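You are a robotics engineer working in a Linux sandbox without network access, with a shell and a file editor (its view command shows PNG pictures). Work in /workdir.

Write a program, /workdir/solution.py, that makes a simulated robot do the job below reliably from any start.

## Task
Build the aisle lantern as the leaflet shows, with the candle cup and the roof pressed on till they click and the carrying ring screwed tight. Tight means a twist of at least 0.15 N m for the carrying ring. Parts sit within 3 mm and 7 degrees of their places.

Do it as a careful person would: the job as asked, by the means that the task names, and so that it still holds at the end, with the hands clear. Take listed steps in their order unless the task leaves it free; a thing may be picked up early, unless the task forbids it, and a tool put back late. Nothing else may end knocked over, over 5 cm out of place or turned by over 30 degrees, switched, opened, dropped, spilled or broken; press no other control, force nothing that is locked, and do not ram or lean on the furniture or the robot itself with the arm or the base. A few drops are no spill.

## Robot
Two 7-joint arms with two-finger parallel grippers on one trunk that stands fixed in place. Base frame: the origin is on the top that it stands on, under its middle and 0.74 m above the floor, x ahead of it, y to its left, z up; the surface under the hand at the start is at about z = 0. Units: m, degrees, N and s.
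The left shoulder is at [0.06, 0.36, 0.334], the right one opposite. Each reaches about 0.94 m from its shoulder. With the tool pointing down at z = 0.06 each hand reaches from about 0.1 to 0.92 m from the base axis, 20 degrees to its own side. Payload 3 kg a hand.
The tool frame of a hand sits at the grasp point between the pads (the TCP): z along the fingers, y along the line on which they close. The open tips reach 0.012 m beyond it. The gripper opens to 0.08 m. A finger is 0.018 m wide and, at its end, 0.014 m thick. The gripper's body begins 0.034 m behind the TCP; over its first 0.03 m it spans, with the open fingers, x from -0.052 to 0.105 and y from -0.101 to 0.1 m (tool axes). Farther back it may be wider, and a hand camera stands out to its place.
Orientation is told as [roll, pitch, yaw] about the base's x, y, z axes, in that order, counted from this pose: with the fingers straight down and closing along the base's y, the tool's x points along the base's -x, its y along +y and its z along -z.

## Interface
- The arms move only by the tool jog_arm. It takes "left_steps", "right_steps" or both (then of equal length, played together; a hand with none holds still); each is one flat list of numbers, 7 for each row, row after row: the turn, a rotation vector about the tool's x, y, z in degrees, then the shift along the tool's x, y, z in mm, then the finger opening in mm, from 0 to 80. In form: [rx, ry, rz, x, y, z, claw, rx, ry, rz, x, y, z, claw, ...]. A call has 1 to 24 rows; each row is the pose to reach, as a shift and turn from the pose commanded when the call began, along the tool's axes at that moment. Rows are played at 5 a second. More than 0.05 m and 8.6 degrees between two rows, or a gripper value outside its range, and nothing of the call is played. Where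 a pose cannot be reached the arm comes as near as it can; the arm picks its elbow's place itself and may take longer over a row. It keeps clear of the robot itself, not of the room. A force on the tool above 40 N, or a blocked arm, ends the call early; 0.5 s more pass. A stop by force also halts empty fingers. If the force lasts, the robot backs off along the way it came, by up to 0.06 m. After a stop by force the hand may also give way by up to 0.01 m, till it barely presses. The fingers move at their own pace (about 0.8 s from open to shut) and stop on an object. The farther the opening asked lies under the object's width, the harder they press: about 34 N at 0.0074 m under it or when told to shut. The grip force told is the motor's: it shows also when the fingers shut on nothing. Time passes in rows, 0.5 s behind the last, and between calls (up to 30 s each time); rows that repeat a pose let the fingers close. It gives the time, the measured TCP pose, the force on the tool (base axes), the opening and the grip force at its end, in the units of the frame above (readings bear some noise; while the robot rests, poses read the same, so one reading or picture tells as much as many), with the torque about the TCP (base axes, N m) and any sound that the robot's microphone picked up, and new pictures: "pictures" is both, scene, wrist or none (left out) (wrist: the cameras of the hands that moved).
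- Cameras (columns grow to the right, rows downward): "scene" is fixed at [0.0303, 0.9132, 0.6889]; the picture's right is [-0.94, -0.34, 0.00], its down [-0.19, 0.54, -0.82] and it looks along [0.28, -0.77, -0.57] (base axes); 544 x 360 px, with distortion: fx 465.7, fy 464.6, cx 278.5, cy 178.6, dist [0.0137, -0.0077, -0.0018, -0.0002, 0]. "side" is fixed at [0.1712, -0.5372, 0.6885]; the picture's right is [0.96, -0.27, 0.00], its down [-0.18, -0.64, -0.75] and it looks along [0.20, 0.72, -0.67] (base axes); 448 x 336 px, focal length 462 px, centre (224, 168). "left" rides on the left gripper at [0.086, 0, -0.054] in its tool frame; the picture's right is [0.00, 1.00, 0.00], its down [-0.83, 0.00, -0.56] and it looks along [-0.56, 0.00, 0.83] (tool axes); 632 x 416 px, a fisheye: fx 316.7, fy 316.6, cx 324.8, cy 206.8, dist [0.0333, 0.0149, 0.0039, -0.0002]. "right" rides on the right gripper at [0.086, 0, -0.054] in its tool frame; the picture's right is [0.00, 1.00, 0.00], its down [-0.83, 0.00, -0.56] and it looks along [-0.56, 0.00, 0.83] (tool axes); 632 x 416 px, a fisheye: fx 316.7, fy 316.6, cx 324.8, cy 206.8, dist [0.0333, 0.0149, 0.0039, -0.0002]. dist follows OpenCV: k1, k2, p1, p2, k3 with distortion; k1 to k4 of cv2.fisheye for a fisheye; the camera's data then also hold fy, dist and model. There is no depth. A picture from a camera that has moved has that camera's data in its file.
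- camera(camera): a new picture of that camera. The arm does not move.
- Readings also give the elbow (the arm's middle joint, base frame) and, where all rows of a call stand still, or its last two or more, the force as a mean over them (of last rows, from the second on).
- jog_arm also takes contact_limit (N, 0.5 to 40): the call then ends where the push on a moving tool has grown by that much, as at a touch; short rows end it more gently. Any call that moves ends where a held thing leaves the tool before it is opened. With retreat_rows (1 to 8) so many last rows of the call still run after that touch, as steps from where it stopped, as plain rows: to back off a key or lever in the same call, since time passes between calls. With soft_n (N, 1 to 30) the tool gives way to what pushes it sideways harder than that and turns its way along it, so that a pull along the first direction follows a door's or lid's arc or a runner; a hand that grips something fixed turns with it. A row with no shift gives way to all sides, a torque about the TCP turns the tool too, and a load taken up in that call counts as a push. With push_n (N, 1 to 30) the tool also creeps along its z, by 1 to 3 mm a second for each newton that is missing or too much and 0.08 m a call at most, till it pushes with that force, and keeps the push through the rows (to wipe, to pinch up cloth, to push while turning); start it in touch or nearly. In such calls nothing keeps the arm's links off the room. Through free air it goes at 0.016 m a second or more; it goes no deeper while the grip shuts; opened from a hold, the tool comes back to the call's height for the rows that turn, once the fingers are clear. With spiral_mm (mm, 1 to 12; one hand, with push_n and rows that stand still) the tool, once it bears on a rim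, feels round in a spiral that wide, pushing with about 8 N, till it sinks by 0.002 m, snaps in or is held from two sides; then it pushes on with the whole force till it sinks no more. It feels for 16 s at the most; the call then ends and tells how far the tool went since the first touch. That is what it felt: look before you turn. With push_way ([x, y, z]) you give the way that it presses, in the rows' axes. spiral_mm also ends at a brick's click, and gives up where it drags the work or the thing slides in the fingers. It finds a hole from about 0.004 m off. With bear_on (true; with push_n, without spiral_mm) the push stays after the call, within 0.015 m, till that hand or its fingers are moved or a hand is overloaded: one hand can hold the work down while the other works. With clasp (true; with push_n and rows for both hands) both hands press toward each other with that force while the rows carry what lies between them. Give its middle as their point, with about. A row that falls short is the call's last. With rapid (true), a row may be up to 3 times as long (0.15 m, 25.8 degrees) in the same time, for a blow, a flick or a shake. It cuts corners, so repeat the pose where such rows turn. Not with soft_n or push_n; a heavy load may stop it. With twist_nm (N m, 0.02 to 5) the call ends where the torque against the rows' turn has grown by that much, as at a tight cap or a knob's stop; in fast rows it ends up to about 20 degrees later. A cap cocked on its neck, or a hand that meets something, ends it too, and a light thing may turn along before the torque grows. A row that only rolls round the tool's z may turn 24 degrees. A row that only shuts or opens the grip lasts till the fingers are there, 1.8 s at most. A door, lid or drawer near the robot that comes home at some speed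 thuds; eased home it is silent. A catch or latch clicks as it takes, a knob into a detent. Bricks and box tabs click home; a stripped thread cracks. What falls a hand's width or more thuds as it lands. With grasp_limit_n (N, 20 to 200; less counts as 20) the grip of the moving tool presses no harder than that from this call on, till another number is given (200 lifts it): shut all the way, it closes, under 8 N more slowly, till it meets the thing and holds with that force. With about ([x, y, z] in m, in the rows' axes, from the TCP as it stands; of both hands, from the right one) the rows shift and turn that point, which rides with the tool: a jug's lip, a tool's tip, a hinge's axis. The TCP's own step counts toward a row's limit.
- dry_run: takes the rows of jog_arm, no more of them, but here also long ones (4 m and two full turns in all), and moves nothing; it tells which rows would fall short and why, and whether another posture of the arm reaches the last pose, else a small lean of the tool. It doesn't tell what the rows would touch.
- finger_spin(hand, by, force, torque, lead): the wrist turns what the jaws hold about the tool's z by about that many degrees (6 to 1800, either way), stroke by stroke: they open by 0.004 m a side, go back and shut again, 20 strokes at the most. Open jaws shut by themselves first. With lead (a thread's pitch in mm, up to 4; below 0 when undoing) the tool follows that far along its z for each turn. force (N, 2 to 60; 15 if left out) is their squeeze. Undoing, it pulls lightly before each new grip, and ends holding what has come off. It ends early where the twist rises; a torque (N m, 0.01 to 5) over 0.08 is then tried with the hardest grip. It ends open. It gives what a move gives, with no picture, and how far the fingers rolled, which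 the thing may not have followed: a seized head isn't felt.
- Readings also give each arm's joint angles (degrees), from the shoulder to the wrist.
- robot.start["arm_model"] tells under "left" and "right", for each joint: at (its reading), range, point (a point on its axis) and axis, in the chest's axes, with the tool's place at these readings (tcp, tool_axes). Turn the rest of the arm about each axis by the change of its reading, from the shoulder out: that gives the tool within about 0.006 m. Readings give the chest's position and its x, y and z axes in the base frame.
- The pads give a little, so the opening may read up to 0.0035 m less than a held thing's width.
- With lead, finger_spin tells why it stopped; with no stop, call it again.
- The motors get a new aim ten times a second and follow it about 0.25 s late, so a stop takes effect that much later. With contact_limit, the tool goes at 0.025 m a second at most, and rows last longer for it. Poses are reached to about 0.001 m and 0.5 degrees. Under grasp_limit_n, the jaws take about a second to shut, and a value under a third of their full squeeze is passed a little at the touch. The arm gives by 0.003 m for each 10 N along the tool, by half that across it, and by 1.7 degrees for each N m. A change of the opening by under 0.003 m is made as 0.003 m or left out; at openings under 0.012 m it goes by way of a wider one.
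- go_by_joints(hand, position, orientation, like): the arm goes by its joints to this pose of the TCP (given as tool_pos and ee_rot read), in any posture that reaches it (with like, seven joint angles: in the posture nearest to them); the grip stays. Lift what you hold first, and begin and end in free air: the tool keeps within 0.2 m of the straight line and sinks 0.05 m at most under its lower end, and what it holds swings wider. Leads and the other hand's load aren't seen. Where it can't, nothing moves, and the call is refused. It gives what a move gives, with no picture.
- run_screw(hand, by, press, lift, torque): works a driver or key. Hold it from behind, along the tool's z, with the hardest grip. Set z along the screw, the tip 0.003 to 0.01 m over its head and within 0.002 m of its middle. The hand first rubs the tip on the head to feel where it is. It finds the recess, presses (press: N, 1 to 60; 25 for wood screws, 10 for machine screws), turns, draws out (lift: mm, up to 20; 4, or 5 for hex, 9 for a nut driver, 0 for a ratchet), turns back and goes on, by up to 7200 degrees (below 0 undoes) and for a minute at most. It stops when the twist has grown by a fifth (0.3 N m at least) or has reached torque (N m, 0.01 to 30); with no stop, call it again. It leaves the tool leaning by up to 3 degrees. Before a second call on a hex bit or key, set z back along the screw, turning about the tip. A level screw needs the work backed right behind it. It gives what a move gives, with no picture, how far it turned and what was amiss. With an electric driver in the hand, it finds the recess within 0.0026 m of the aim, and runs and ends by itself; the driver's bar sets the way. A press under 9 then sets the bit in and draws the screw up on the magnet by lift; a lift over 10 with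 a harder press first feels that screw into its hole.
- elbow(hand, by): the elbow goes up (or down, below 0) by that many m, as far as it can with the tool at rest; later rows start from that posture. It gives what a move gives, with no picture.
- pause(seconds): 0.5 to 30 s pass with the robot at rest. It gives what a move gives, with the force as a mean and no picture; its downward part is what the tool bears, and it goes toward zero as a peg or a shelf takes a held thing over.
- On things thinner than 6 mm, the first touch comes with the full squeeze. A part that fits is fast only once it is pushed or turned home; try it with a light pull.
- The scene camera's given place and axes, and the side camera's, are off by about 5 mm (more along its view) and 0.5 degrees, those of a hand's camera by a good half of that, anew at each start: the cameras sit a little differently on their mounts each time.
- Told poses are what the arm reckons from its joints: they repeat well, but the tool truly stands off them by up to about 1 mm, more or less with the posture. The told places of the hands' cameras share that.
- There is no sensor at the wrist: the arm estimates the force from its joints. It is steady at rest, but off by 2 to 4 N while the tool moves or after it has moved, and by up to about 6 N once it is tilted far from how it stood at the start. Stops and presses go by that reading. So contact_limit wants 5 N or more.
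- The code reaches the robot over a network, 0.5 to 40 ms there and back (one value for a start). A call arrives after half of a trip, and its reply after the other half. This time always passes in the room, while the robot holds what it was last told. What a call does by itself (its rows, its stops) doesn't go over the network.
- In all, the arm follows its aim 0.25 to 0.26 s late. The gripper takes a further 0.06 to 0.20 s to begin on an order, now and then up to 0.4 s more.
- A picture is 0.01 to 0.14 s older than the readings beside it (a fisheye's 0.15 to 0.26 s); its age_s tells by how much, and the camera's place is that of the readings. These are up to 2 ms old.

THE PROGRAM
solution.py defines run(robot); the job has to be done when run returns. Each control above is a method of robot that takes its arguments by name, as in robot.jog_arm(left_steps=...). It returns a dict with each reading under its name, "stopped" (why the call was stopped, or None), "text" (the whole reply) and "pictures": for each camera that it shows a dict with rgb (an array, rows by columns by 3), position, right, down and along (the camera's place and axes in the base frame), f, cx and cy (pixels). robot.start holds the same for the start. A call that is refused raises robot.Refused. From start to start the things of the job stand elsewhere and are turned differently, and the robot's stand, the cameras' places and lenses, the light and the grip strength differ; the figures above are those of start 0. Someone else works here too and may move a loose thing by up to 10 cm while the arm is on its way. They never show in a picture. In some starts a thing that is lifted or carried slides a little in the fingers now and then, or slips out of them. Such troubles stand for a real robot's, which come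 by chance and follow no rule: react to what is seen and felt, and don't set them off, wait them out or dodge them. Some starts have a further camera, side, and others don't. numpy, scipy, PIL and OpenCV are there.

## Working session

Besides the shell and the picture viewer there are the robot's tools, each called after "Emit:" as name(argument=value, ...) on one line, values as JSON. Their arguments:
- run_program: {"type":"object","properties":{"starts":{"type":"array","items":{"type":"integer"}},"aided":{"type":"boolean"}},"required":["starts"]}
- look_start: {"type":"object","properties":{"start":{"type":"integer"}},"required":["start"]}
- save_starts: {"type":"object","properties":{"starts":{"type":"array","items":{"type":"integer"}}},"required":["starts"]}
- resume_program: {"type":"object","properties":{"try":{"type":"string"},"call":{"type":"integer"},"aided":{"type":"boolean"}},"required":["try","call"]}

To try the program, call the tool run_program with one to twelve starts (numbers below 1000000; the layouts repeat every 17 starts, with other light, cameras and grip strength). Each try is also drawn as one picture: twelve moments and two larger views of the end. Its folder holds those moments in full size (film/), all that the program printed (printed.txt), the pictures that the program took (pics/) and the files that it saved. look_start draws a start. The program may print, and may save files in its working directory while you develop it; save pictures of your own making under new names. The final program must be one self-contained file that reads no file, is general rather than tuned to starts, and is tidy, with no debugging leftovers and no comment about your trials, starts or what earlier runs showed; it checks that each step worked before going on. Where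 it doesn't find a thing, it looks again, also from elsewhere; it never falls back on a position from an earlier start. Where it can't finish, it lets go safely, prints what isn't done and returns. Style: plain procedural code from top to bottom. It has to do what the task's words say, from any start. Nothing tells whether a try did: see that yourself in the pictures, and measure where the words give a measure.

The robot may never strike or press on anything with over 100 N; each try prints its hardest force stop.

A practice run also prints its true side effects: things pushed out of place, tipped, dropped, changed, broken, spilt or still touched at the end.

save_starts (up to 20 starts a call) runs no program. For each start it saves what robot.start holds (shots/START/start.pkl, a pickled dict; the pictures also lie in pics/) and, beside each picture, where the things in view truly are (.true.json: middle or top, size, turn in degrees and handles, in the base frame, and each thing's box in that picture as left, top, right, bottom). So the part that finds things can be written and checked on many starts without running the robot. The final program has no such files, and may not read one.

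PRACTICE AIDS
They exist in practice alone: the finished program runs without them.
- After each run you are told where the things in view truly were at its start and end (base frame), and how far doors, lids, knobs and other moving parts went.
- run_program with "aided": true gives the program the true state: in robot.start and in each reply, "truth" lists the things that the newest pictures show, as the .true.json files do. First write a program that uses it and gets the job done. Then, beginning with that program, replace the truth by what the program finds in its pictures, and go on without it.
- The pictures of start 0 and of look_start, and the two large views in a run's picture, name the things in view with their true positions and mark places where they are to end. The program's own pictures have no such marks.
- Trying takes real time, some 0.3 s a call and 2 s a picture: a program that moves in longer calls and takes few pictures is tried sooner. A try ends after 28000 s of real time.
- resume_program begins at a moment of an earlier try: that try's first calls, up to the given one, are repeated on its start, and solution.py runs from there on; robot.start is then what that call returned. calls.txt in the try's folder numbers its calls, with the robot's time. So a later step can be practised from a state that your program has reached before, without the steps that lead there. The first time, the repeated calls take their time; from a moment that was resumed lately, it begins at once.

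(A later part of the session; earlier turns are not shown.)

```bash
cd /workdir; cat src/p3*.py src/p4*.py
```

```text
# ---------------------------------------------------------------- pictures


def read_view(picture):
    """A picture with its camera's pose and lens."""
    camera = shift(*picture["position"])
    axes = np.column_stack([picture["right"], picture["down"], picture["along"]])
    camera[:3, :3] = Rotation.from_matrix(axes).as_matrix()
    rgb = cv2.GaussianBlur(picture["rgb"][:, :, :3].astype(np.float32) / 255, (0, 0), 0.7)
    return SimpleNamespace(
        camera=camera, lab=cv2.cvtColor(rgb, cv2.COLOR_RGB2Lab), centre=np.array([picture["cx"], picture["cy"]]),
        focal=np.array([picture["f"], picture.get("fy", picture["f"])]), fisheye=picture.get("model") == "fisheye",
        dist=np.array(picture.get("dist", np.zeros(5)), float))


def fisheye_radius(view, angle):
    k, square = view.dist, angle * angle
    return angle * (1 + square * (k[0] + square * (k[1] + square * (k[2] + square * k[3]))))


def pixels_of(view, points):
    """Where points of the base frame appear in a picture."""
    x, y, z = np.moveaxis((points - view.camera[:3, 3]) @ view.camera[:3, :3], -1, 0)
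    off = np.hypot(x, y) + 1e-12
    if view.fisheye:
        radius = fisheye_radius(view, np.minimum(np.arctan2(off, z), 1.6))
    else:
        slope = np.minimum(off / np.maximum(z, 1e-6), 1.5)
        radius = slope * (1 + slope ** 2 * (view.dist[0] + slope ** 2 * view.dist[1]))
    return np.stack([x, y], axis=-1) * (radius / off)[..., None] * view.focal + view.centre


def inside(view, pixels, margin=2):
    height, width = view.lab.shape[:2]
    return np.all((pixels >= margin) & (pixels <= [width - 1 - margin, height - 1 - margin]), axis=-1)


def sampled(image, pixels):
    """The image's values at pixels of any array shape."""
    flat = pixels.reshape(-1, 2).astype(np.float32)
    padded = np.pad(flat, ((0, 1024 - len(flat) % 1024), (0, 0))).reshape(-1, 1024, 2)
    values = cv2.remap(image, padded, None, cv2.INTER_LINEAR, borderMode=cv2.BORDER_REPLICATE)
    return values.reshape(-1, *image.shape[2:])[:len(flat)].reshape(*pixels.shape[:-1], *image.shape[2:])


def table_colour(lab):
    hue = np.degrees(np.arctan2(lab[..., 2], lab[..., 1]))
    return (np.hypot(lab[..., 1], lab[..., 2]) > 0.22 * (lab[..., 0] + 16)) & (hue > -15) & (hue < 36)


def find_table(views):
    """The edges (normal, -offset) of the table top, and the plane (normal, offset) of the wall over its far edge."""
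    ground = np.dstack(np.meshgrid(np.arange(-0.3, 1.2, 0.005), np.arange(-1, 1.2, 0.005), [0.0]))
    seen = np.zeros(ground.shape[:2], bool)
    for view in views:
        pixels = pixels_of(view, ground)
        steep = np.linalg.norm(ground - view.camera[:3, 3], axis=2) < 3 * view.camera[2, 3]
        seen |= ndimage.binary_opening(table_colour(sampled(view.lab, pixels)) & inside(view, pixels) & steep,
                                       iterations=3)
    labels = ndimage.label(seen)[0]
    table = ground[labels == np.argmax(np.bincount(labels[seen]))]
    normals = np.array([turn("z", angle)[:3, 0] for angle in np.arange(-65, 30, 0.5)])
    offsets = np.percentile(table @ normals.T, 99.8, axis=0)
    best = np.argmax(np.sum(table @ normals.T > offsets - 0.02, axis=0))
    return ConvexHull(table[:, :2]).equations, np.r_[normals[best], offsets[best] + 0.003]


# ---------------------------------------------------------------- finding things by colour


def ramp(values, low, high):
    return np.clip((values - low) / (high - low), 0, 1)


def table_behind(view, table, blockers):
    """A mask of the pixels of a fisheye picture that have the table behind them and no blocker in front."""
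    height, width = view.lab.shape[:2]
    flat = (np.dstack(np.meshgrid(np.arange(1.5, width, 4), np.arange(1.5, height, 4))) - view.centre) / view.focal
    angles = np.linspace(0, 1.6, 100)
    angle = np.interp(np.linalg.norm(flat, axis=2), fisheye_radius(view, angles), angles)[..., None]
    rays = np.dstack([unit(flat) * np.sin(angle), np.cos(angle)]).reshape(-1, 3) @ view.camera[:3, :3].T
    ground = view.camera[:3, 3] + rays * view.camera[2, 3] / np.maximum(-rays[:, 2:], 1e-3)
    mask = np.all(ground[:, :2] @ table[:, :2].T + table[:, 2] < 0, axis=1) & unhidden(view, ground, blockers)
    mask = cv2.resize(np.float32(mask.reshape(flat.shape[:2])), (width, height))
    return np.pad(mask[1:-1, 1:-1], 1)


def colour_maps(view, counts):
    """For each colour a picture of two channels: how much a pixel has that colour, and how much it counts."""
    light, red, yellow = np.moveaxis(view.lab, 2, 0)
    chroma, hue = np.hypot(red, yellow) / (light + 16), np.degrees(np.arctan2(yellow, red))
    bare = table_colour(view.lab)
    paler = (light + 16) / (np.median(light[bare]) + 16 if bare.any() else 60)
    yellowish, glare = ramp(hue, 36, 50), ramp(light, 85, 93) * ramp(chroma, 0.3, 0.16)
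    maps = {"white": (ramp(chroma - 0.1 * yellowish, 0.2, 0.12) * ramp(light, 25, 40), counts),
            "yellow": (yellowish * ramp(hue, 125, 110) * ramp(chroma, 0.16, 0.3), counts * (1 - 0.9 * glare)),
            "pink": (ramp(paler, 1, 1.4) * ramp(red - 0.8 * np.abs(yellow), -2, 2), counts)}
    return {colour: np.float32(np.dstack([values * weights, weights])) for colour, (values, weights) in maps.items()}


def colour_shares(views, form, poses, count, gap):
    """For each pose, how much of the thing's colour lies on its faces, and how much that far beyond its outline."""
    faces, edges = form.faces[:count], form.outline[:count]
    halo = edges[:, :3] + gap * unit(edges[:, 6:9] + edges[:, 9:])
    sums = np.tile([0.02, 0.06], (2, len(poses), 1))
    for view in views:
        rays = view.camera[:3, 3] - poses[:, :3, 3]
        near = (unit(rays)[:, 2] > 0.5) & inside(view, pixels_of(view, poses[:, :3, 3]), -100)
        if not near.any():
            continue
        eyes = np.einsum("na,nab->nb", rays[near], poses[near, :3, :3])
        front, first, second = (eyes @ rows[:, k:k + 3].T > np.sum(rows[:, :3] * rows[:, k:k + 3], axis=1)
                                for rows, k in ((faces, 3), (edges, 6), (edges, 9)))
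        for total, points, shown in zip(sums, (faces[:, :3], halo), (front, first != second)):
            placed = points @ poses[near, :3, :3].transpose(0, 2, 1) + poses[near, None, :3, 3]
            values = np.einsum("nk,nkc->nc", shown, sampled(view.maps[form.colour], pixels_of(view, placed)))
            total[near] += values / (shown.sum(axis=1)[:, None] + 0.1) * unit(rays[near])[:, 2:] ** 4
    return sums[:, :, 0] / sums[:, :, 1]


def likeness(views, form, poses, count=300, gap=0.005):
    return np.subtract(*colour_shares(views, form, poses, count, gap))


def search(views, form, rests, middle, reach, taken):
    """The three likeliest poses of a thing that lies as in one of the rests, but moved to within reach of the
    middle. It is not sought near the taken points."""
    size = np.min(form.high[:2] - form.low[:2])
    spacing = max(size / 8, 0.007)
    centre = (form.low + form.high) / 2
    places = grid_of(middle, reach, spacing)
    places = places[cKDTree(taken[:, :2]).query(places)[0] > size / 3]
    turns = np.array([shift(*-carried(rest, centre)[:2]) @ rest for rest in rests])
    poses = np.repeat(turns[None], len(places), axis=0)
    poses[:, :, :2, 3] += places[:, None]
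    poses = poses[np.argsort(-colour_shares(views, form, poses[:, 0], 16, spacing)[0])[:800]].reshape(-1, 4, 4)
    for samples in (32, 200):
        poses = poses[np.argsort(-likeness(views, form, poses, samples, spacing))[:400]]
    found = []
    while len(poses) and len(found) < 3:
        best = poses[0]
        poses = poses[np.linalg.norm(poses[:, :2, 3] - best[:2, 3], axis=1) > 0.6 * size]
        for step in (spacing / 2, spacing / 4, 0.002, 0.001):
            pivot = shift(*carried(best, centre))
            nearby = np.array([pivot @ shift(x, y) @ turn("z", angle) @ inverse(pivot) @ best
                               for x, y in itertools.product((-step, 0, step), repeat=2)
                               for angle in ([0, -700 * step, 700 * step] if len(rests) > 1 else [0])])
            best = nearby[np.argmax(likeness(views, form, nearby, gap=max(1.5 * step, 0.005)))]
        found.append(best)
    return found


def grid_of(middle, reach, step):
    offsets = [np.arange(-half, half + step / 2, step) for half in np.broadcast_to(reach, 2)]
    return np.dstack(np.meshgrid(*offsets)).reshape(-1, 2) + middle


# ---------------------------------------------------------------- fitting shapes to edges

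CHANNEL_WEIGHTS = np.array([1, 1.5, 1.5], np.float32)


def unhidden(view, points, blockers):
    """Which points the camera sees past the blockers, each a (shape, pose)."""
    free = np.ones(len(points), bool)
    for form, pose in blockers:
        if len(form.quads) == 0:
            continue
        back = inverse(pose)
        eye = carried(back, view.camera[:3, 3])
        rays = carried(back, points) - eye
        middle = (form.low + form.high) / 2 - eye
        close = np.linalg.norm(np.cross(unit(rays), middle), axis=1) < np.linalg.norm(form.high - form.low) / 2
        depths = np.sum((form.quads[:, 0] - eye) * form.normals, axis=1)
        front = depths < 0
        if not (close.any() and front.any()):
            continue
        quads = form.quads[front] - eye
        hit = rays[close] @ form.normals[front].T < depths[front] - 1e-4
        for corner in range(4):
            hit &= rays[close] @ np.cross(quads[:, corner], quads[:, corner - 1]).T >= -1e-14
        free[close] &= ~hit.any(axis=1)
    return free


def seen_edges(view, form, pose, blockers=(), most=600):
    """Indices of the edge samples that show in the view."""
    rays = form.edges[:, :3] - carried(inverse(pose), view.camera[:3, 3])
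    first, second = (np.sum(rays * form.edges[:, k:k + 3], axis=1) < 0 for k in (6, 9))
    sharp = np.sum(form.edges[:, 6:9] * form.edges[:, 9:], axis=1) < 0.83
    across = np.abs(np.sum(unit(rays) * form.edges[:, 3:6], axis=1)) < 0.97
    index = np.flatnonzero(((first != second) | (first & sharp)) & across)
    index = index[np.unique(np.linspace(0, len(index) - 1, min(most, len(index))).astype(int))]
    points = carried(pose, form.edges[index, :3])
    return index[inside(view, pixels_of(view, points), 4) & unhidden(view, points, [(form, pose), *blockers])]


def edge_pixels(view, edges, pose):
    """The pixels of edge samples, and the directions across the edges there."""
    pixels = pixels_of(view, carried(pose, edges[:, :3]))
    along = unit(pixels_of(view, carried(pose, edges[:, :3] + 1e-4 * edges[:, 3:6])) - pixels)
    return pixels, along[:, ::-1] * [1, -1]


def edge_offsets(view, pixels, across, reach):
    """How far across from each pixel the likeliest edge lies, and how clear it is (0 to 1)."""
    steps = np.arange(-np.ceil(reach) - 1, np.ceil(reach) + 1.1, 0.5)
    along = across[:, ::-1] * [1, -1]
    places = pixels[:, None] + steps[:, None] * across[:, None]
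    profile = sum(sampled(view.lab, places + side * along[:, None]) for side in (-1, 0, 1)) / 3 * CHANNEL_WEIGHTS
    slope = np.linalg.norm(profile[:, 2:] - profile[:, :-2], axis=2)
    before, here, after = slope[:, :-2], slope[:, 1:-1], slope[:, 2:]
    clear = here ** 2 / (here ** 2 + 9)
    merit = ((here >= before) & (here > after)) * np.sqrt(here) * clear * np.exp(-(steps[2:-2] / reach) ** 2 * 2)
    best = np.arange(len(pixels)), np.argmax(merit, axis=1)
    fraction = (before - after)[best] / np.minimum((before - 2 * here + after)[best], -1e-6) / 2
    return steps[2:-2][best[1]] + np.clip(fraction, -0.5, 0.5) / 2, clear[best] * (merit[best] > 0)


def pixel_pull(view, points, across):
    """How many pixels across its edge each point moves per metre along each base axis."""
    here = pixels_of(view, points)
    return np.column_stack([np.sum((pixels_of(view, points + 1e-5 * axis) - here) * across, axis=1)
                            for axis in np.eye(3)]) / 1e-5


def fit(view, form, pose, about, spread, blockers=(), reaches=(6, 4, 3, 2, 2, 2)):
    """Moves a shape until its edges lie on those in the picture. Spread tells how far it may shift along and
    turn (radians) round the axes of the pose `about`. Returns the pose and the share of edges that match."""
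    rest = inverse(about) @ pose
    step = np.zeros(6)
    match = 0.0
    for reach in reaches:
        frame = nudged(about, step)
        edges = form.edges[seen_edges(view, form, frame @ rest, blockers)]
        if len(edges) < 12:
            return pose, 0.0
        pixels, across = edge_pixels(view, edges, frame @ rest)
        offsets, clear = edge_offsets(view, pixels, across, reach)
        pull = pixel_pull(view, carried(frame @ rest, edges[:, :3]), across) @ frame[:3, :3]
        effect = np.hstack([pull, np.cross(carried(rest, edges[:, :3]), pull)])
        change = np.zeros(6)
        for _ in range(4):
            weights = clear / (1 + ((offsets - effect @ change) / (0.3 * reach)) ** 2) ** 2
            change = np.linalg.solve(effect.T * weights @ effect + np.diag(1 / np.square(spread)),
                                     effect.T * weights @ offsets - step / np.square(spread))
        step += change
        match = np.mean(clear * np.exp(-((offsets - effect @ change) / 1.2) ** 2)) * min(1, len(edges) / 40)
    return nudged(about, step) @ rest, match


def best_fit(view, form, guesses, about, spread, blockers):
    """The pose and match of the best fit from several first guesses."""
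    return max((fit(view, form, guess, about, spread, blockers) for guess in guesses), key=lambda result: result[1])


def fit_on_table(view, form, pose, blockers, may_turn=True):
    """Fits a thing that rests on something level: it may only shift, and turn round the vertical."""
    about = shift(*carried(pose, (form.low + form.high) / 2))
    reach = np.clip(0.004 * view.focal[0] / distance(about, view.camera), 3, 9)
    spread = (0.01, 0.01, 1e-6, 1e-6, 1e-6, 0.2 if may_turn else 1e-6)
    return fit(view, form, pose, about, spread, blockers, (reach, reach, 4, 3, 2, 2))


def mount_by_fingers(view, width):
    """Where the camera truly sits on the hand, from where the finger pads show in its picture."""
    marks = finger_marks(width)
    slopes = np.sqrt(np.hypot(*np.gradient(view.lab[:, :, 0])))
    offsets = np.array([(x, y, z) for x, y in grid_of(np.zeros(2), 0.008, 0.0008) for z in np.arange(-0.02, 0.021, 0.0016)])
    points = carried(view.tool, marks.edges[::3, :3]) + (offsets @ view.camera[:3, :3].T)[:, None]
    scores = sampled(ndimage.gaussian_filter(slopes, 1), pixels_of(view, points)).mean(axis=1)
    guesses = [shift(*view.camera[:3, :3] @ offset) @ view.tool for offset in offsets[np.argsort(-scores)[:5]]]
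    tool, match = best_fit(view, marks, guesses, view.camera, [0.01] * 3 + [0.005] * 3, ())
    return inverse(tool) @ view.camera, match


def tilt_of_camera(views, things):
    """The small turn about the fingers that makes one hand's views agree on where the things stand."""
< truncated lines 281-347 >
...@ steps[:, link]
    return steps


def tool_poses(arm, postures):
    return link_motions(arm, postures)[:, 7] @ arm.tool


def ball_places(arm, motions):
    motions = motions[:, arm.links]
    return np.einsum("nkab,kb->nka", motions[..., :3, :3], arm.places) + motions[..., :3, 3]


def solve(arm, poses, postures):
    """Postures that reach the poses, found from the given ones, and whether they do."""
    for _ in range(40):
        motions = link_motions(arm, postures)
        tools = motions[:, 7] @ arm.tool
        spin = Rotation.from_matrix(poses[:, :3, :3] @ tools[:, :3, :3].transpose(0, 2, 1)).as_rotvec()
        error = np.hstack([poses[:, :3, 3] - tools[:, :3, 3], 0.3 * spin])
        size = np.linalg.norm(error, axis=1)
        if size.max() < 1e-4:
            break
        axes = np.einsum("njab,jb->nja", motions[:, :7, :3, :3], arm.axes)
        points = np.einsum("njab,jb->nja", motions[:, :7, :3, :3], arm.points) + motions[:, :7, :3, 3]
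        effect = np.dstack([np.cross(axes, tools[:, None, :3, 3] - points), 0.3 * axes])
        error *= np.minimum(1, 0.1 / (size + 1e-9))[:, None]
        free = np.ones(postures.shape + (1,))
        for _ in range(2):
            gain = np.linalg.solve((effect * free).transpose(0, 2, 1) @ effect + 4e-4 * np.eye(6), error[:, :, None])
            wanted = postures + np.degrees(effect * free @ gain)[:, :, 0]
            free[(wanted < arm.low + 3) | (wanted > arm.high - 3)] = 1e-3
        postures = np.clip(wanted, arm.low + 3, arm.high - 3)
    return postures, size < 1e-3


def plain_postures(arm, poses, swing=0):
    """Rough postures for the poses: the elbow up or swung aside, the wrist not flipped."""
    wrists = poses[:, :3, 3] - 0.21 * poses[:, :3, 2] - arm.points[1]
    side = np.sign(arm.axes[0, 2])
    far = np.clip((np.hypot(wrists[:, 0], wrists[:, 1]) - 0.3) / 0.45, 0, 1)[:, None]
    postures = (1 - far) * np.array([0, 0, 0, 155, 0, 25, 0]) + far * np.array([0, 50, 0, 65, 0, 65, 0])
    postures[:, 0] = side * (heading(wrists.T) - swing)
    postures[:, 2] = side * swing
    rest = tool_poses(arm, postures)[:, :3, :3].transpose(0, 2, 1) @ poses[:, :3, :3]
    roll = np.degrees(np.arctan2(rest[:, 1, 0] - rest[:, 0, 1], rest[:, 0, 0] + rest[:, 1, 1]))
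    middle = (arm.low[6] + arm.high[6]) / 2
    postures[:, 6] = (roll * np.sign(arm.axes[6] @ arm.tool[:3, 2]) - middle + 180) % 360 - 180 + middle
    return np.clip(postures, arm.low + 3, arm.high - 3)


def strain(arm, postures):
    """Grows as joints come near their limits, the elbow straightens or the wrist twists."""
    room = np.minimum(postures - arm.low, arm.high - postures)
    return (np.sum(np.maximum(0, 1 - room / [20, 20, 20, 14, 20, 20, 25]) ** 2, axis=-1)
            + np.maximum(0, (48 - postures[..., 3]) / 20) ** 2 + (postures[..., 4] / 120) ** 2)


def tool_of(job, hand):
    return shift(*job.now[hand + "_tool_pos"]) @ turn("xyz", job.now[hand + "_ee_rot"]) @ DOWN


def posture_of(job, hand):
    return np.array(job.now[hand + "_joint angles"])


def load_box(load):
    """The box in the tool frame that a held thing fills."""
    points = carried(load.in_tool, shape_of(load.name).shell)
    return np.column_stack([points.min(axis=0), points.max(axis=0)]).ravel()


def surroundings(job, hand, skip=(), other_posture=None):
    """Balls (x, y, z, radius) for the things, the mast and the other arm. Without a posture for that arm,
    only the part counts that it cannot turn away."""
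    held = [load.name for load in job.held.values()]
    shells = [carried(pose, shape_of(name).shell) for name, pose in job.things.items()
              if name not in held and name not in skip]
    other = job.arms[OTHER[hand]]
    posture = posture_of(job, OTHER[hand]) if other_posture is None else other_posture
    balls = np.column_stack([ball_places(other, link_motions(other, posture[None]))[0], other.radii + 0.02])
    if other_posture is None:
        balls = balls[np.linalg.norm(balls[:, :2] - other.points[0, :2], axis=1) < 0.02]
        balls = balls[balls[:, 2] < other.points[1, 2] + 0.01]
    return np.vstack([np.column_stack([shell, np.zeros(len(shell))]) for shell in shells] + [MAST, balls])


def clearance(job, hand, postures, around, opening=0.08, load=None):
    """For each posture, the least gap between the arm, with what it holds, and everything else."""
    arm = job.arms[hand]
    half = opening / 2
    fingers = [(-0.01, 0.01, side * half, side * (half + width), back, front) for side in (-1, 1)
               for width, back, front in ((0.015, -0.007, 0.012), (0.021, -0.015, -0.007), (0.028, -0.034, -0.015))]
    boxes = np.vstack([HAND_BOXES, fingers] + ([] if load is None else [load])).reshape(-1, 3, 2)
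    middles, halves = boxes.mean(axis=2), np.abs(np.diff(boxes, axis=2)[:, :, 0]) / 2
    signs = np.array(list(itertools.product((-1, 1), repeat=3)))
    corners = (middles[:, None] + halves[:, None] * signs).reshape(-1, 3)
    motions = link_motions(arm, postures)
    outer, inner = (arm.links >= 3) & (arm.links <= 6), arm.links <= 2
    gaps = []
    for tool, balls in zip(motions[:, 7] @ arm.tool, ball_places(arm, motions)):
        own = np.column_stack([balls[inner], arm.radii[inner]])
        points = np.vstack([around, own])
        local = (points[:, :3] - tool[:3, 3]) @ tool[:3, :3]
        near = np.all(np.abs(local) < 0.2 + points[:, 3:], axis=1)
        beyond = np.maximum(np.abs(local[near, None] - middles) - halves, 0)
        placed = carried(tool, corners)
        gaps.append(min(
            np.min(np.linalg.norm(beyond, axis=2) - points[near, 3:], initial=0.1),
            np.min(cdist(balls[outer], around[:, :3]) - around[:, 3] - arm.radii[outer, None]),
            np.min(cdist(balls[arm.links == 6], own[:, :3]) - own[:, 3] - arm.radii[arm.links == 6, None]),
            np.min(job.wall[3] - balls[outer] @ job.wall[:3] - arm.radii[outer]),
            np.min(job.wall[3] - placed @ job.wall[:3]),
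            np.min(balls[outer, 2] - arm.radii[outer]), np.min(placed[:8 * len(HAND_BOXES), 2])))
    return np.array(gaps)


# ---------------------------------------------------------------- moving


def jog(job, hand, rows, **options):
    """Plays rows of (step, opening), with steps as difference() gives them. Returns False if it was stopped."""
    flat = [float(value) for step, opening in rows
            for value in (*np.degrees(step[3:]), *(step[:3] * 1000), opening * 1000)]
    job.now = job.robot.jog_arm(**{hand + "_steps": flat}, **options)
    job.opening[hand] = rows[-1][1]
    job.aim[hand] = nudged(job.aim[hand], rows[-1][0])
    if job.now["stopped"] or "push_n" in options or not arrived(job, hand, job.aim[hand]):
        job.aim[hand] = tool_of(job, hand)
    take_note(job)
    return not job.now["stopped"]


def arrived(job, hand, pose):
    error = difference(tool_of(job, hand), pose)
    return np.linalg.norm(error[:3]) < 0.003 and np.linalg.norm(error[3:]) < 0.02


def take_note(job):
    """Notes whether a snap fit was heard to shut or to pop open. Raises Trouble if a hand has lost its load."""
    for sound in re.findall("snap|click|pop", " ".join(re.findall("heard:.*", job.now["text"]))):
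        job.clicked, job.popped = sound != "pop", sound == "pop"
    if "left the tool" in (job.now["stopped"] or ""):
        job.now = {**job.robot.pause(seconds=1.5), "stopped": job.now["stopped"]}
    for hand, load in list(job.held.items()):
        if job.now[hand + "_grip_width"] < min(0.004, load.width / 2):
            del job.held[hand]
            job.things[load.name] = tool_of(job, hand) @ load.in_tool
            job.fallen = load.name
            raise Trouble(f"the {load.name} slipped out of the fingers")


def pass_through(job, hand, poses, **options):
    """Takes the tool through some poses, a row for each. Returns False if it was stopped on the way."""
    return jog(job, hand, [(difference(job.aim[hand], pose), job.opening[hand]) for pose in poses], **options)


def move(job, hand, pose, speed=0.2, **options):
    """Takes the tool to a pose in a straight line. Returns False if it was stopped on the way."""
    first = job.aim[hand]
    step = difference(first, pose)
    count = int(max(np.linalg.norm(step[:3]) * 5 / speed, np.degrees(np.linalg.norm(step[3:])) / 7)) + 1
    poses = [nudged(first, step * part) for part in np.minimum(np.arange(1, count + 2) / count, 1)]
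    for start in range(0, len(poses), 24):
        rows = poses[start:start + 24]
        if not pass_through(job, hand, rows, **options) or distance(job.aim[hand], rows[-1]) > 0.008:
            return False
    return True


def move_freely(job, hand, pose, speed=0.2):
    """A straight move through free air that has to arrive."""
    if not any(move(job, hand, pose, speed) and arrived(job, hand, pose) for _ in range(2)):
        raise Trouble(f"the {hand} hand fell short of its aim")


def rise(job, hand, height):
    """Takes the tool straight up to that height, if it is lower."""
    tool = job.aim[hand]
    if tool[2, 3] < height - 0.003:
        move(job, hand, shift(z=height - tool[2, 3]) @ tool, 0.1)


def set_opening(job, hand, opening, **options):
    jog(job, hand, [(np.zeros(6), opening)], **options)


def swing(job, hand, posture, pose=None):
    """Goes by the joints to a posture, in stretches short enough to keep near the straight line."""
    arm = job.arms[hand]
    first = posture_of(job, hand)
    count = int(np.max(np.abs(posture - first) / [45, 45, 60, 60, 90, 90, 360])) + 1
    for stretch in range(1, count + 1):
        like = first + (posture - first) * stretch / count
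        aim = pose if stretch == count and pose is not None else tool_poses(arm, like[None])[0]
        angles = Rotation.from_matrix((aim @ DOWN)[:3, :3]).as_euler("xyz", degrees=True)
        try:
            job.now = job.robot.go_by_joints(hand=hand, position=aim[:3, 3].tolist(), orientation=angles.tolist(),
                                             like=like.tolist())
        except job.robot.Refused as refusal:
            raise Trouble(f"the {hand} arm has no way there: {refusal}") from None
        job.aim[hand] = aim if arrived(job, hand, aim) else tool_of(job, hand)
        take_note(job)
        if job.now["stopped"]:
            raise Trouble(f"the {hand} arm was stopped on its way")


def find_way(job, hand, goal):
    """Postures to pass through so that the arm keeps clear of everything, or None."""
    arm = job.arms[hand]
    ends = np.array([posture_of(job, hand), goal])
    around = surroundings(job, hand, other_posture=posture_of(job, OTHER[hand]))
    load = load_box(job.held[hand]) if hand in job.held else None
    opening = job.now[hand + "_grip_width"]
    lifted = np.array([shift(z=rise) @ pose for rise in (0.06, 0.14, 0.24) for pose in tool_poses(arm, ends)])
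    above, reached = solve(arm, lifted, np.tile(ends, (3, 1)))
    folded = [np.r_[end[0] + end[2], bend, 0, elbow, 0, wrist, end[6]] for end in (*ends, ends.mean(axis=0))
              for bend, elbow, wrist in ((-25, 135, 70), (-30, 110, 100), (-20, 70, 130))]
    stops = np.vstack([ends, above[reached], folded])
    scatter = np.random.default_rng(0).normal(size=(6, *stops.shape)) * [25, 10, 10, 15, 15, 20, 25]
    strays = np.clip(stops + scatter, arm.low + 5, arm.high - 5).reshape(-1, 7)
    stops = np.vstack([stops, strays[clearance(job, hand, strays, around, opening, load) > 0.02]])
    end_gaps = clearance(job, hand, ends, around, opening, load)
    costs = cdist(stops * [1, 1, 1, 0.8, 0.4, 0.4, 0.2], stops * [1, 1, 1, 0.8, 0.4, 0.4, 0.2]) + 15
    checked = np.zeros(costs.shape, bool)
    for trial in itertools.count():
        # Stretches are checked only once they lie on the cheapest way; a narrow gap makes them dearer.
        toward_goal = dijkstra(np.where(checked | (trial < 600), costs, np.inf), indices=1, return_predecessors=True)[1]
        if toward_goal[0] < 0:
            return None
        way = [0]
        while way[-1] != 1:
            way.append(toward_goal[way[-1]])
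        unchecked = [(a, b) for a, b in zip(way, way[1:]) if not checked[a, b]]
        if not unchecked:
            return stops[way[1:]]
        a, b = unchecked[trial % len(unchecked)]
        path = np.linspace(stops[a], stops[b], int(costs[a, b] / 3) + 2)
        travelled = cdist(tool_poses(arm, path)[:, :3, 3], tool_poses(arm, ends)[:, :3, 3])
        gaps = clearance(job, hand, path, around, opening, load)
        gap = np.min(gaps[gaps < np.min(end_gaps - 0.004 + 0.15 * travelled, axis=1)], initial=0.05)
        costs[a, b] = costs[b, a] = costs[a, b] + 4 / gap - 80 if gap > 0.01 else np.inf
        checked[a, b] = checked[b, a] = True


def follow(job, hand, posture, pose=None):
    """Takes the arm to a posture. One that it does not get to stays on the list of those to avoid."""
    job.failed[hand].append(posture)
    way = find_way(job, hand, posture)
    if way is None:
        raise Trouble(f"no clear way for the {hand} arm")
    for stop in way[:-1]:
        swing(job, hand, stop)
    swing(job, hand, way[-1], pose)
    job.failed[hand].pop()


def failures_near(job, hand, postures):
    """For each posture, how often the arm has failed in one like it."""
    return sum(np.abs(postures - failed).max(axis=1) < 25 for failed in job.failed[hand])


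def park(job, hand, others_postures):
    """Stands the arm up over its shoulder, turned so that it is clear of the other arm in those postures."""
    now = posture_of(job, hand)
    postures = np.array([(angle, -15, 0, 45, 0, 150, now[6]) for angle in range(-90, 91, 15)], float)
    gaps = clearance(job, hand, postures, surroundings(job, hand))
    for index, posture in enumerate(postures):
        around = surroundings(job, OTHER[hand], job.things, posture)
        gaps[index] = min(gaps[index], clearance(job, OTHER[hand], others_postures, around).min())
    effort = np.abs(postures[:, 0] - now[0]) / 20000 + 0.02 * failures_near(job, hand, postures)
    goal = postures[np.argmax(np.minimum(gaps, 0.05) - effort)]
    if np.max(np.abs(goal - now)) > 10:
        follow(job, hand, goal)


def travel(job, hand, pose, postures):
    """Takes the tool to a pose in the first of the postures, with the other arm clear of them all."""
    park(job, OTHER[hand], np.vstack([postures, posture_of(job, hand)]))
    follow(job, hand, postures[0], pose)


def postures_for(job, hand, poses):
    """For each pose the least strained posture that reaches it, and that strain (infinite if none does)."""
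    arm = job.arms[hand]
    swings = (0, 50, -50)
    postures, reached = solve(arm, np.tile(poses, (len(swings), 1, 1)),
                              np.vstack([plain_postures(arm, poses, angle) for angle in swings]))
    costs = np.where(reached, strain(arm, postures), np.inf).reshape(len(swings), -1) + np.abs(swings)[:, None] / 200
    best = np.argmin(costs, axis=0), np.arange(len(poses))
    return postures.reshape(len(swings), -1, 7)[best], costs[best]
```

```bash
cd /workdir; sed -n 276,297p src/p3*.py; sed -n 1,52p src/p4*.py; cat src/p5*.py
```

```text
    return inverse(tool) @ view.camera, match


def tilt_of_camera(views, things):
    """The small turn about the fingers that makes one hand's views agree on where the things stand."""
    sightings = []
    for view, name in itertools.product(views, ("frame", "roof", "hood", "cup", "candle")):
        if name in things and unit(view.camera[:3, 3] - things[name][:3, 3])[2] > 0.7:
            form = shape_of(name)
            pose, match = fit_on_table(view, form, things[name], view.blockers)
            if match > 0.45:
                sightings.append((name, view, carried(pose, (form.low + form.high) / 2)))

    def scatter(angles):
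        places = {}
        for name, view, point in sightings:
            change = nudged(view.tool, np.r_[0, 0, 0, angles]) @ inverse(view.tool)
            eye, aim = carried(change, np.array([view.camera[:3, 3], point]))
            places.setdefault(name, []).append(eye + (aim - eye) * (point[2] - eye[2]) / (aim[2] - eye[2]))
        return np.concatenate([angles / [16, 16, 2]] + [np.ravel(group - np.mean(group, axis=0)) for group in places.values()])

    return nudged(np.eye(4), np.r_[0, 0, 0, least_squares(scatter, np.zeros(3), loss="cauchy", f_scale=0.001, gtol=1e-14).x])


# ---------------------------------------------------------------- the arms and the room around them

# Boxes in the tool frame (mm): body, its thicker back, rear box, camera, flange and the knob on it.
HAND_BOXES = np.array([(-23, 23, -102, 102, -70, -34), (-32, 32, -102, 102, -126, -70), (-52, -23, -18, 18, -79, -41),
                       (23, 105, -16, 16, -92, -38), (-44, 44, -44, 44, -160, -100),
                       (-72, -20, -72, 72, -160, -100)]) / 1000
# Balls (x, y, z, radius) round the mast between the arms.
MAST = np.array([(0, 0, 0.02, 0.052), (0.033, 0, 0.09, 0.04), (-0.06, 0, 0.09, 0.04)]
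                + [(-0.01, 0, z, 0.028) for z in np.arange(0.06, 1.2, 0.025)])


def read_arm(start, hand):
    """The arm's joints in the base frame, and balls (link, place, radius) that cover its links."""
    model = start["arm_model"][hand]
    chest, axes = np.array(start["chest position"]), np.array(start["chest axes"])
    points, directions = np.array(model["point"]) @ axes + chest, unit(np.array(model["axis"]) @ axes)
    tool = np.eye(4)
    tool[:3, :3] = Rotation.from_matrix((np.array(model["tool_axes"]) @ axes).T).as_matrix()
    tool[:3, 3] = np.array(model["tcp"]) @ axes + chest
    shoulder, upper, elbow, wrist = points[1], points[2], points[3], points[5]
    forearm = directions[4] * np.sign(directions[4] @ (wrist - elbow))
    balls = [(0, (*shoulder[:2], z), 0.075) for z in (0.02, 0.08, 0.14, 0.2, 0.26)]
    balls += [(0, (*shoulder[:2], 0), 0.1)]
    balls += [(1, shoulder + side * 0.06 * directions[1], 0.072) for side in (-1, 0, 1)]
    balls += [(2, shoulder + part * (upper - shoulder), 0.068) for part in (0.25, 0.5, 0.75)]
    balls += [(3, elbow + side * 0.05 * directions[3], 0.066) for side in (-1, 1)]
    balls += [(4, wrist - back * forearm, 0.062) for back in (0.36, 0.29, 0.22)]
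    balls += [(5, wrist - back * forearm + out * directions[5], radius)
              for back, out, radius in ((0.15, 0.06, 0.045), (0.08, 0.075, 0.045), (0, 0.075, 0.056), (0, 0, 0.056))]
    balls += [(6, carried(tool, np.array([0, 0, -back])), 0.052) for back in (0.18, 0.24)]
    balls += [(7, carried(tool, np.array(place)), radius) for place, radius in (
        ((0, 0, -0.11), 0.065), ((0, 0.065, -0.08), 0.055), ((0, -0.065, -0.08), 0.055), ((0.075, 0, -0.065), 0.04),
        ((0, 0.025, -0.015), 0.035), ((0, -0.025, -0.015), 0.035))]
    links, places, radii = (np.array(column) for column in zip(*balls))
    low, high = np.array(model["range"], float).T
    high[3] -= 4  # With the elbow folded all the way, the forearm meets the shoulder.
    return SimpleNamespace(at=np.array(model["at"]), low=low, high=high, points=points, axes=directions, tool=tool,
                           links=links, places=places, radii=radii)


def link_motions(arm, postures):
    """How each link has moved from where the arm's model shows it: postures x 8 x 4 x 4."""
    turns = np.radians(postures - arm.at)[:, :, None] * arm.axes
    steps = np.tile(np.eye(4), (len(postures), 8, 1, 1))
    steps[:, 1:, :3, :3] = Rotation.from_rotvec(turns.reshape(-1, 3)).as_matrix().reshape(-1, 7, 3, 3)
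    steps[:, 1:, :3, 3] = arm.points - np.einsum("njab,jb->nja", steps[:, 1:, :3, :3], arm.points)
    for link in range(2, 8):
        steps[:, link] = steps[:, link - 1] @ steps[:, link]
    return steps



# ---------------------------------------------------------------- keeping track of the things

STATIONS = {"left": (0.36, 0.27, 0.36), "right": (0.33, -0.13, 0.36)}
PANES = ["pane 1", "pane 2", "pane 3", "pane 4"]


def group_of(job, name):
    """The things that move along with this one."""
    return next((group for group in (job.lantern, job.rack) if name in group), [name])


def relocate(job, name, pose):
    change = pose @ inverse(job.things[name])
    for member in group_of(job, name):
        job.things[member] = change @ job.things[member]


def standing(job, but=()):
    """The shapes and poses of the things that are not in a hand."""
    held = [load.name for load in job.held.values()]
    return [(shape_of(name), pose) for name, pose in job.things.items() if name not in held and name not in but]


def footprints(job, but):
    """Points of the table that other things and the robot stand on."""
    feet = [grid_of(arm.points[0, :2], 0.05, 0.02) for arm in job.arms.values()] + [grid_of(np.zeros(2), 0.03, 0.02)]
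    return np.vstack(feet + [carried(pose, form.shell)[:, :2] for form, pose in standing(job, but)])


def measure_load(view, load):
    """Finds how a held thing sits between the fingers now; it may have slid or swung in them."""
    form = shape_of(load.name)
    spread = (0.002, 0.0004, 0.002, 0.01, 0.04, 0.01)
    pose, match = fit(view, form, view.tool @ load.in_tool, view.tool, spread, view.blockers)
    if match < 0.45:
        for x, z, pitch in itertools.product((0, -0.004, 0.004), (0, 0.004, 0.008), (0, -3, 3, -7, 7)):
            guess = view.tool @ shift(x, 0, z) @ turn("y", pitch) @ load.in_tool
            other, other_match = fit(view, form, guess, view.tool, spread, view.blockers)
            if other_match > match + 0.03:
                pose, match = other, other_match
    if match > 0.2:
        load.in_tool = inverse(view.tool) @ pose
    return match


def measure_pane(view, load):
    """A held pane shows only its edge, so it is the two ends of that edge which tell how it sits."""
    pose = fit(view, SHAPES["pane"], view.tool @ load.in_tool, view.tool, (1e-6, 0.0005, 1e-6, 0.005, 1e-6, 0.005),
               view.blockers)[0]
    side = np.sign(carried(inverse(pose), view.camera[:3, 3])[0])
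    ends = np.array([(0.0485, 0, 0), (0.0485, 0, 0.123), (0.0415, 0, 0.123)]) * [side, 1, 1]
    marks = pixels_of(view, carried(pose, ends))
    rows = np.arange(marks[0, 1] - 40, marks[2, 1] + 40, 0.1)
    line = np.column_stack([np.polyval(np.polyfit(marks[:, 1], marks[:, 0], 1), rows), rows])
    before, after = (sampled(view.lab, line + (0, offset)) for offset in (-1, 1))
    beyond = sampled(view.lab, line - (0, 3))
    pale = np.hypot(beyond[:, 1], beyond[:, 2]) < 0.2 * (beyond[:, 0] + 16)
    change = np.linalg.norm((after - before) * CHANNEL_WEIGHTS, axis=1)
    paired = np.minimum(change, 2 * np.interp(rows + marks[2, 1] - marks[1, 1], rows, ndimage.maximum_filter(change, 60)))
    merits = np.array([(after - before)[:, 1:] @ (0.5, 1) * pale, change + paired])
    merits *= np.exp(-((rows - marks[:2, 1:]) / 25) ** 2)
    found, clear = rows[np.argmax(merits, axis=1)], merits.max(axis=1) > 5

    def moved(step):
        return shift(step[0], 0, step[1]) @ turn("y", step[2])

    def misfit(step):
        ends_seen = pixels_of(view, carried(view.tool @ moved(step) @ inverse(view.tool) @ pose, ends[:2]))
        return np.r_[(ends_seen[:, 1] - found) * clear * 2, step / (0.001, 0.001, 0.7)]

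    load.in_tool = moved(least_squares(misfit, np.zeros(3), x_scale=(0.001, 0.001, 1)).x) @ inverse(view.tool) @ pose


def take_view(job, hand):
    """A picture from the camera of a hand at rest."""
    job.now = job.robot.pause(seconds=0.5)
    take_note(job)
    view = read_view(job.robot.camera(camera=hand)["pictures"][hand])
    view.hand, view.tool = hand, tool_of(job, hand)
    view.camera = view.tool @ job.mounts[hand]
    view.blockers = [(hand_shape(job.now[hand + "_grip_width"]), view.tool)]
    if hand in job.held:
        load = job.held[hand]
        (measure_pane if kind_of(load.name) == "pane" else measure_load)(view, load)
        view.blockers.append((shape_of(load.name), view.tool @ load.in_tool))
    view.maps = colour_maps(view, table_behind(view, job.table, view.blockers))
    return view


def identify(job, views, name, rests, middle, reach):
    """The pose at which the thing best explains colours and edges in the views, or None if it does so nowhere."""
    form, last = shape_of(name), job.things.get(name)
    group = group_of(job, name)
    if last is None:
        riders = [("pane", slot) for slot in SLOTS if name == "block"]
    else:
        riders = [(rider, inverse(last) @ job.things[rider]) for rider in group if rider != name]
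    same_colour = [(rider, pose) for rider, pose in riders if shape_of(rider).colour == form.colour]
    whole = joined([(name, np.eye(4))] + same_colour) if same_colour else form
    guesses = [(0, guess) for guess in search(views, whole, rests, middle, reach, footprints(job, group))]
    best, best_score = None, 0
    for bonus, guess in ([] if last is None else [(0.05, last)]) + guesses:
        view = max(views, key=lambda view: likeness([view], whole, guess[None])[0] / distance(guess, view.camera))
        blockers = view.blockers + standing(job, group) + [(shape_of(rider), guess @ pose) for rider, pose in riders]
        pose, match = fit_on_table(view, form, guess, blockers, kind_of(name) in PERIODS)
        score = match + likeness(views, whole, pose[None])[0]
        if (score > 0.75 or bonus and match > 0.36) and score + bonus > best_score:
            best, best_score = pose, score + bonus
    return best


def rests_of(name):
    """The ways in which a thing can lie on the table."""
    if name == "ring":
        return [turn("z", angle) @ rest for rest in RING_RESTS for angle in range(0, 360, 30)]
    return [turn("z", angle) for angle in range(0, PERIODS.get(name, 1), 15)]


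def locate(job, views, name):
    """Looks for a thing round the place where it was last. Returns whether it was found."""
    last = job.things[name]
    middle = carried(last, (shape_of(name).low + shape_of(name).high) / 2)[:2]
    rests = rests_of(name)
    if name in ("frame", "roof", "block"):
        rests = [turn("z", angle) @ last for angle in (0, -12, 12, -24, 24, -36, 36)]
    pose = identify(job, views, name, rests, middle, 0.12)
    if pose is not None:
        relocate(job, name, pose)
    return pose is not None


def discover(job, views, name):
    """Looks for a thing all over the table. Returns whether it was found."""
    pose = identify(job, views, name, rests_of(name), (0.38, 0.05), (0.38, 0.6))
    if pose is not None:
        job.things[name] = pose
    return pose is not None


def look_round(job, hand, place):
    """Four views from a place over the table, with the wrist rolled on by a quarter turn each time."""
    arm = job.arms[hand]
    postures, costs = postures_for(job, hand, (shift(*place) @ DOWN)[None])
    if np.isinf(costs[0]):
        return []
    postures = np.repeat(postures, 4, axis=0)
    postures[:, 6] = (arm.low[6] + arm.high[6]) / 2 + np.array([-135, -45, 45, 135])
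    travel(job, hand, None, postures)
    views = [take_view(job, hand)]
    for posture in postures[1:]:
        follow(job, hand, posture)
        views.append(take_view(job, hand))
    return views


def set_mount(job, hand, mount, views):
    job.mounts[hand] = mount
    for view in views:
        view.camera = view.tool @ mount
        view.maps = colour_maps(view, table_behind(view, job.table, view.blockers))


def first_survey(job):
    """Finds the table and every thing on it, and how the cameras sit on the hands."""
    views = {hand: look_round(job, hand, STATIONS[hand]) for hand in HANDS}
    everything = views["left"] + views["right"]
    job.table, job.wall = find_table(everything)
    for hand in HANDS:
        mounts = [mount_by_fingers(view, job.now[hand + "_grip_width"]) for view in views[hand][:2]]
        set_mount(job, hand, max(mounts, key=lambda result: result[1])[0], views[hand])
    names = [name for name in SHAPES if name != "pane"]
    missing = [name for name in names if not discover(job, everything, name)]
    for hand in HANDS:
        set_mount(job, hand, tilt_of_camera(views[hand], job.things) @ job.mounts[hand], views[hand])
    for hand, place in (("right", (0.42, 0.1, 0.33)), ("left", (0.42, 0.4, 0.36)), ("right", (0.42, -0.32, 0.33))):
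        if missing:
            everything += look_round(job, hand, place)
            missing = [name for name in missing if not discover(job, everything, name)]
    if set(missing) - {"leaflet"}:
        raise Trouble("cannot find the " + ", the ".join(missing))
    job.rack += PANES
    job.things.update({pane: job.things["block"] @ slot for pane, slot in zip(PANES, SLOTS)})


def find_again(job, name):
    """Looks from several places for a thing that is not where it was."""
    views = []
    first, second = HANDS if job.things[name][1, 3] > 0.05 else HANDS[::-1]
    for hand, place in ((first, STATIONS[first]), (second, STATIONS[second]), ("right", (0.42, 0.1, 0.36))):
        views += look_round(job, hand, place)
        if locate(job, views, name) or (len(views) > 4 and group_of(job, name) == [name] and discover(job, views, name)):
            return
    raise Trouble(f"cannot find the {name}")
```

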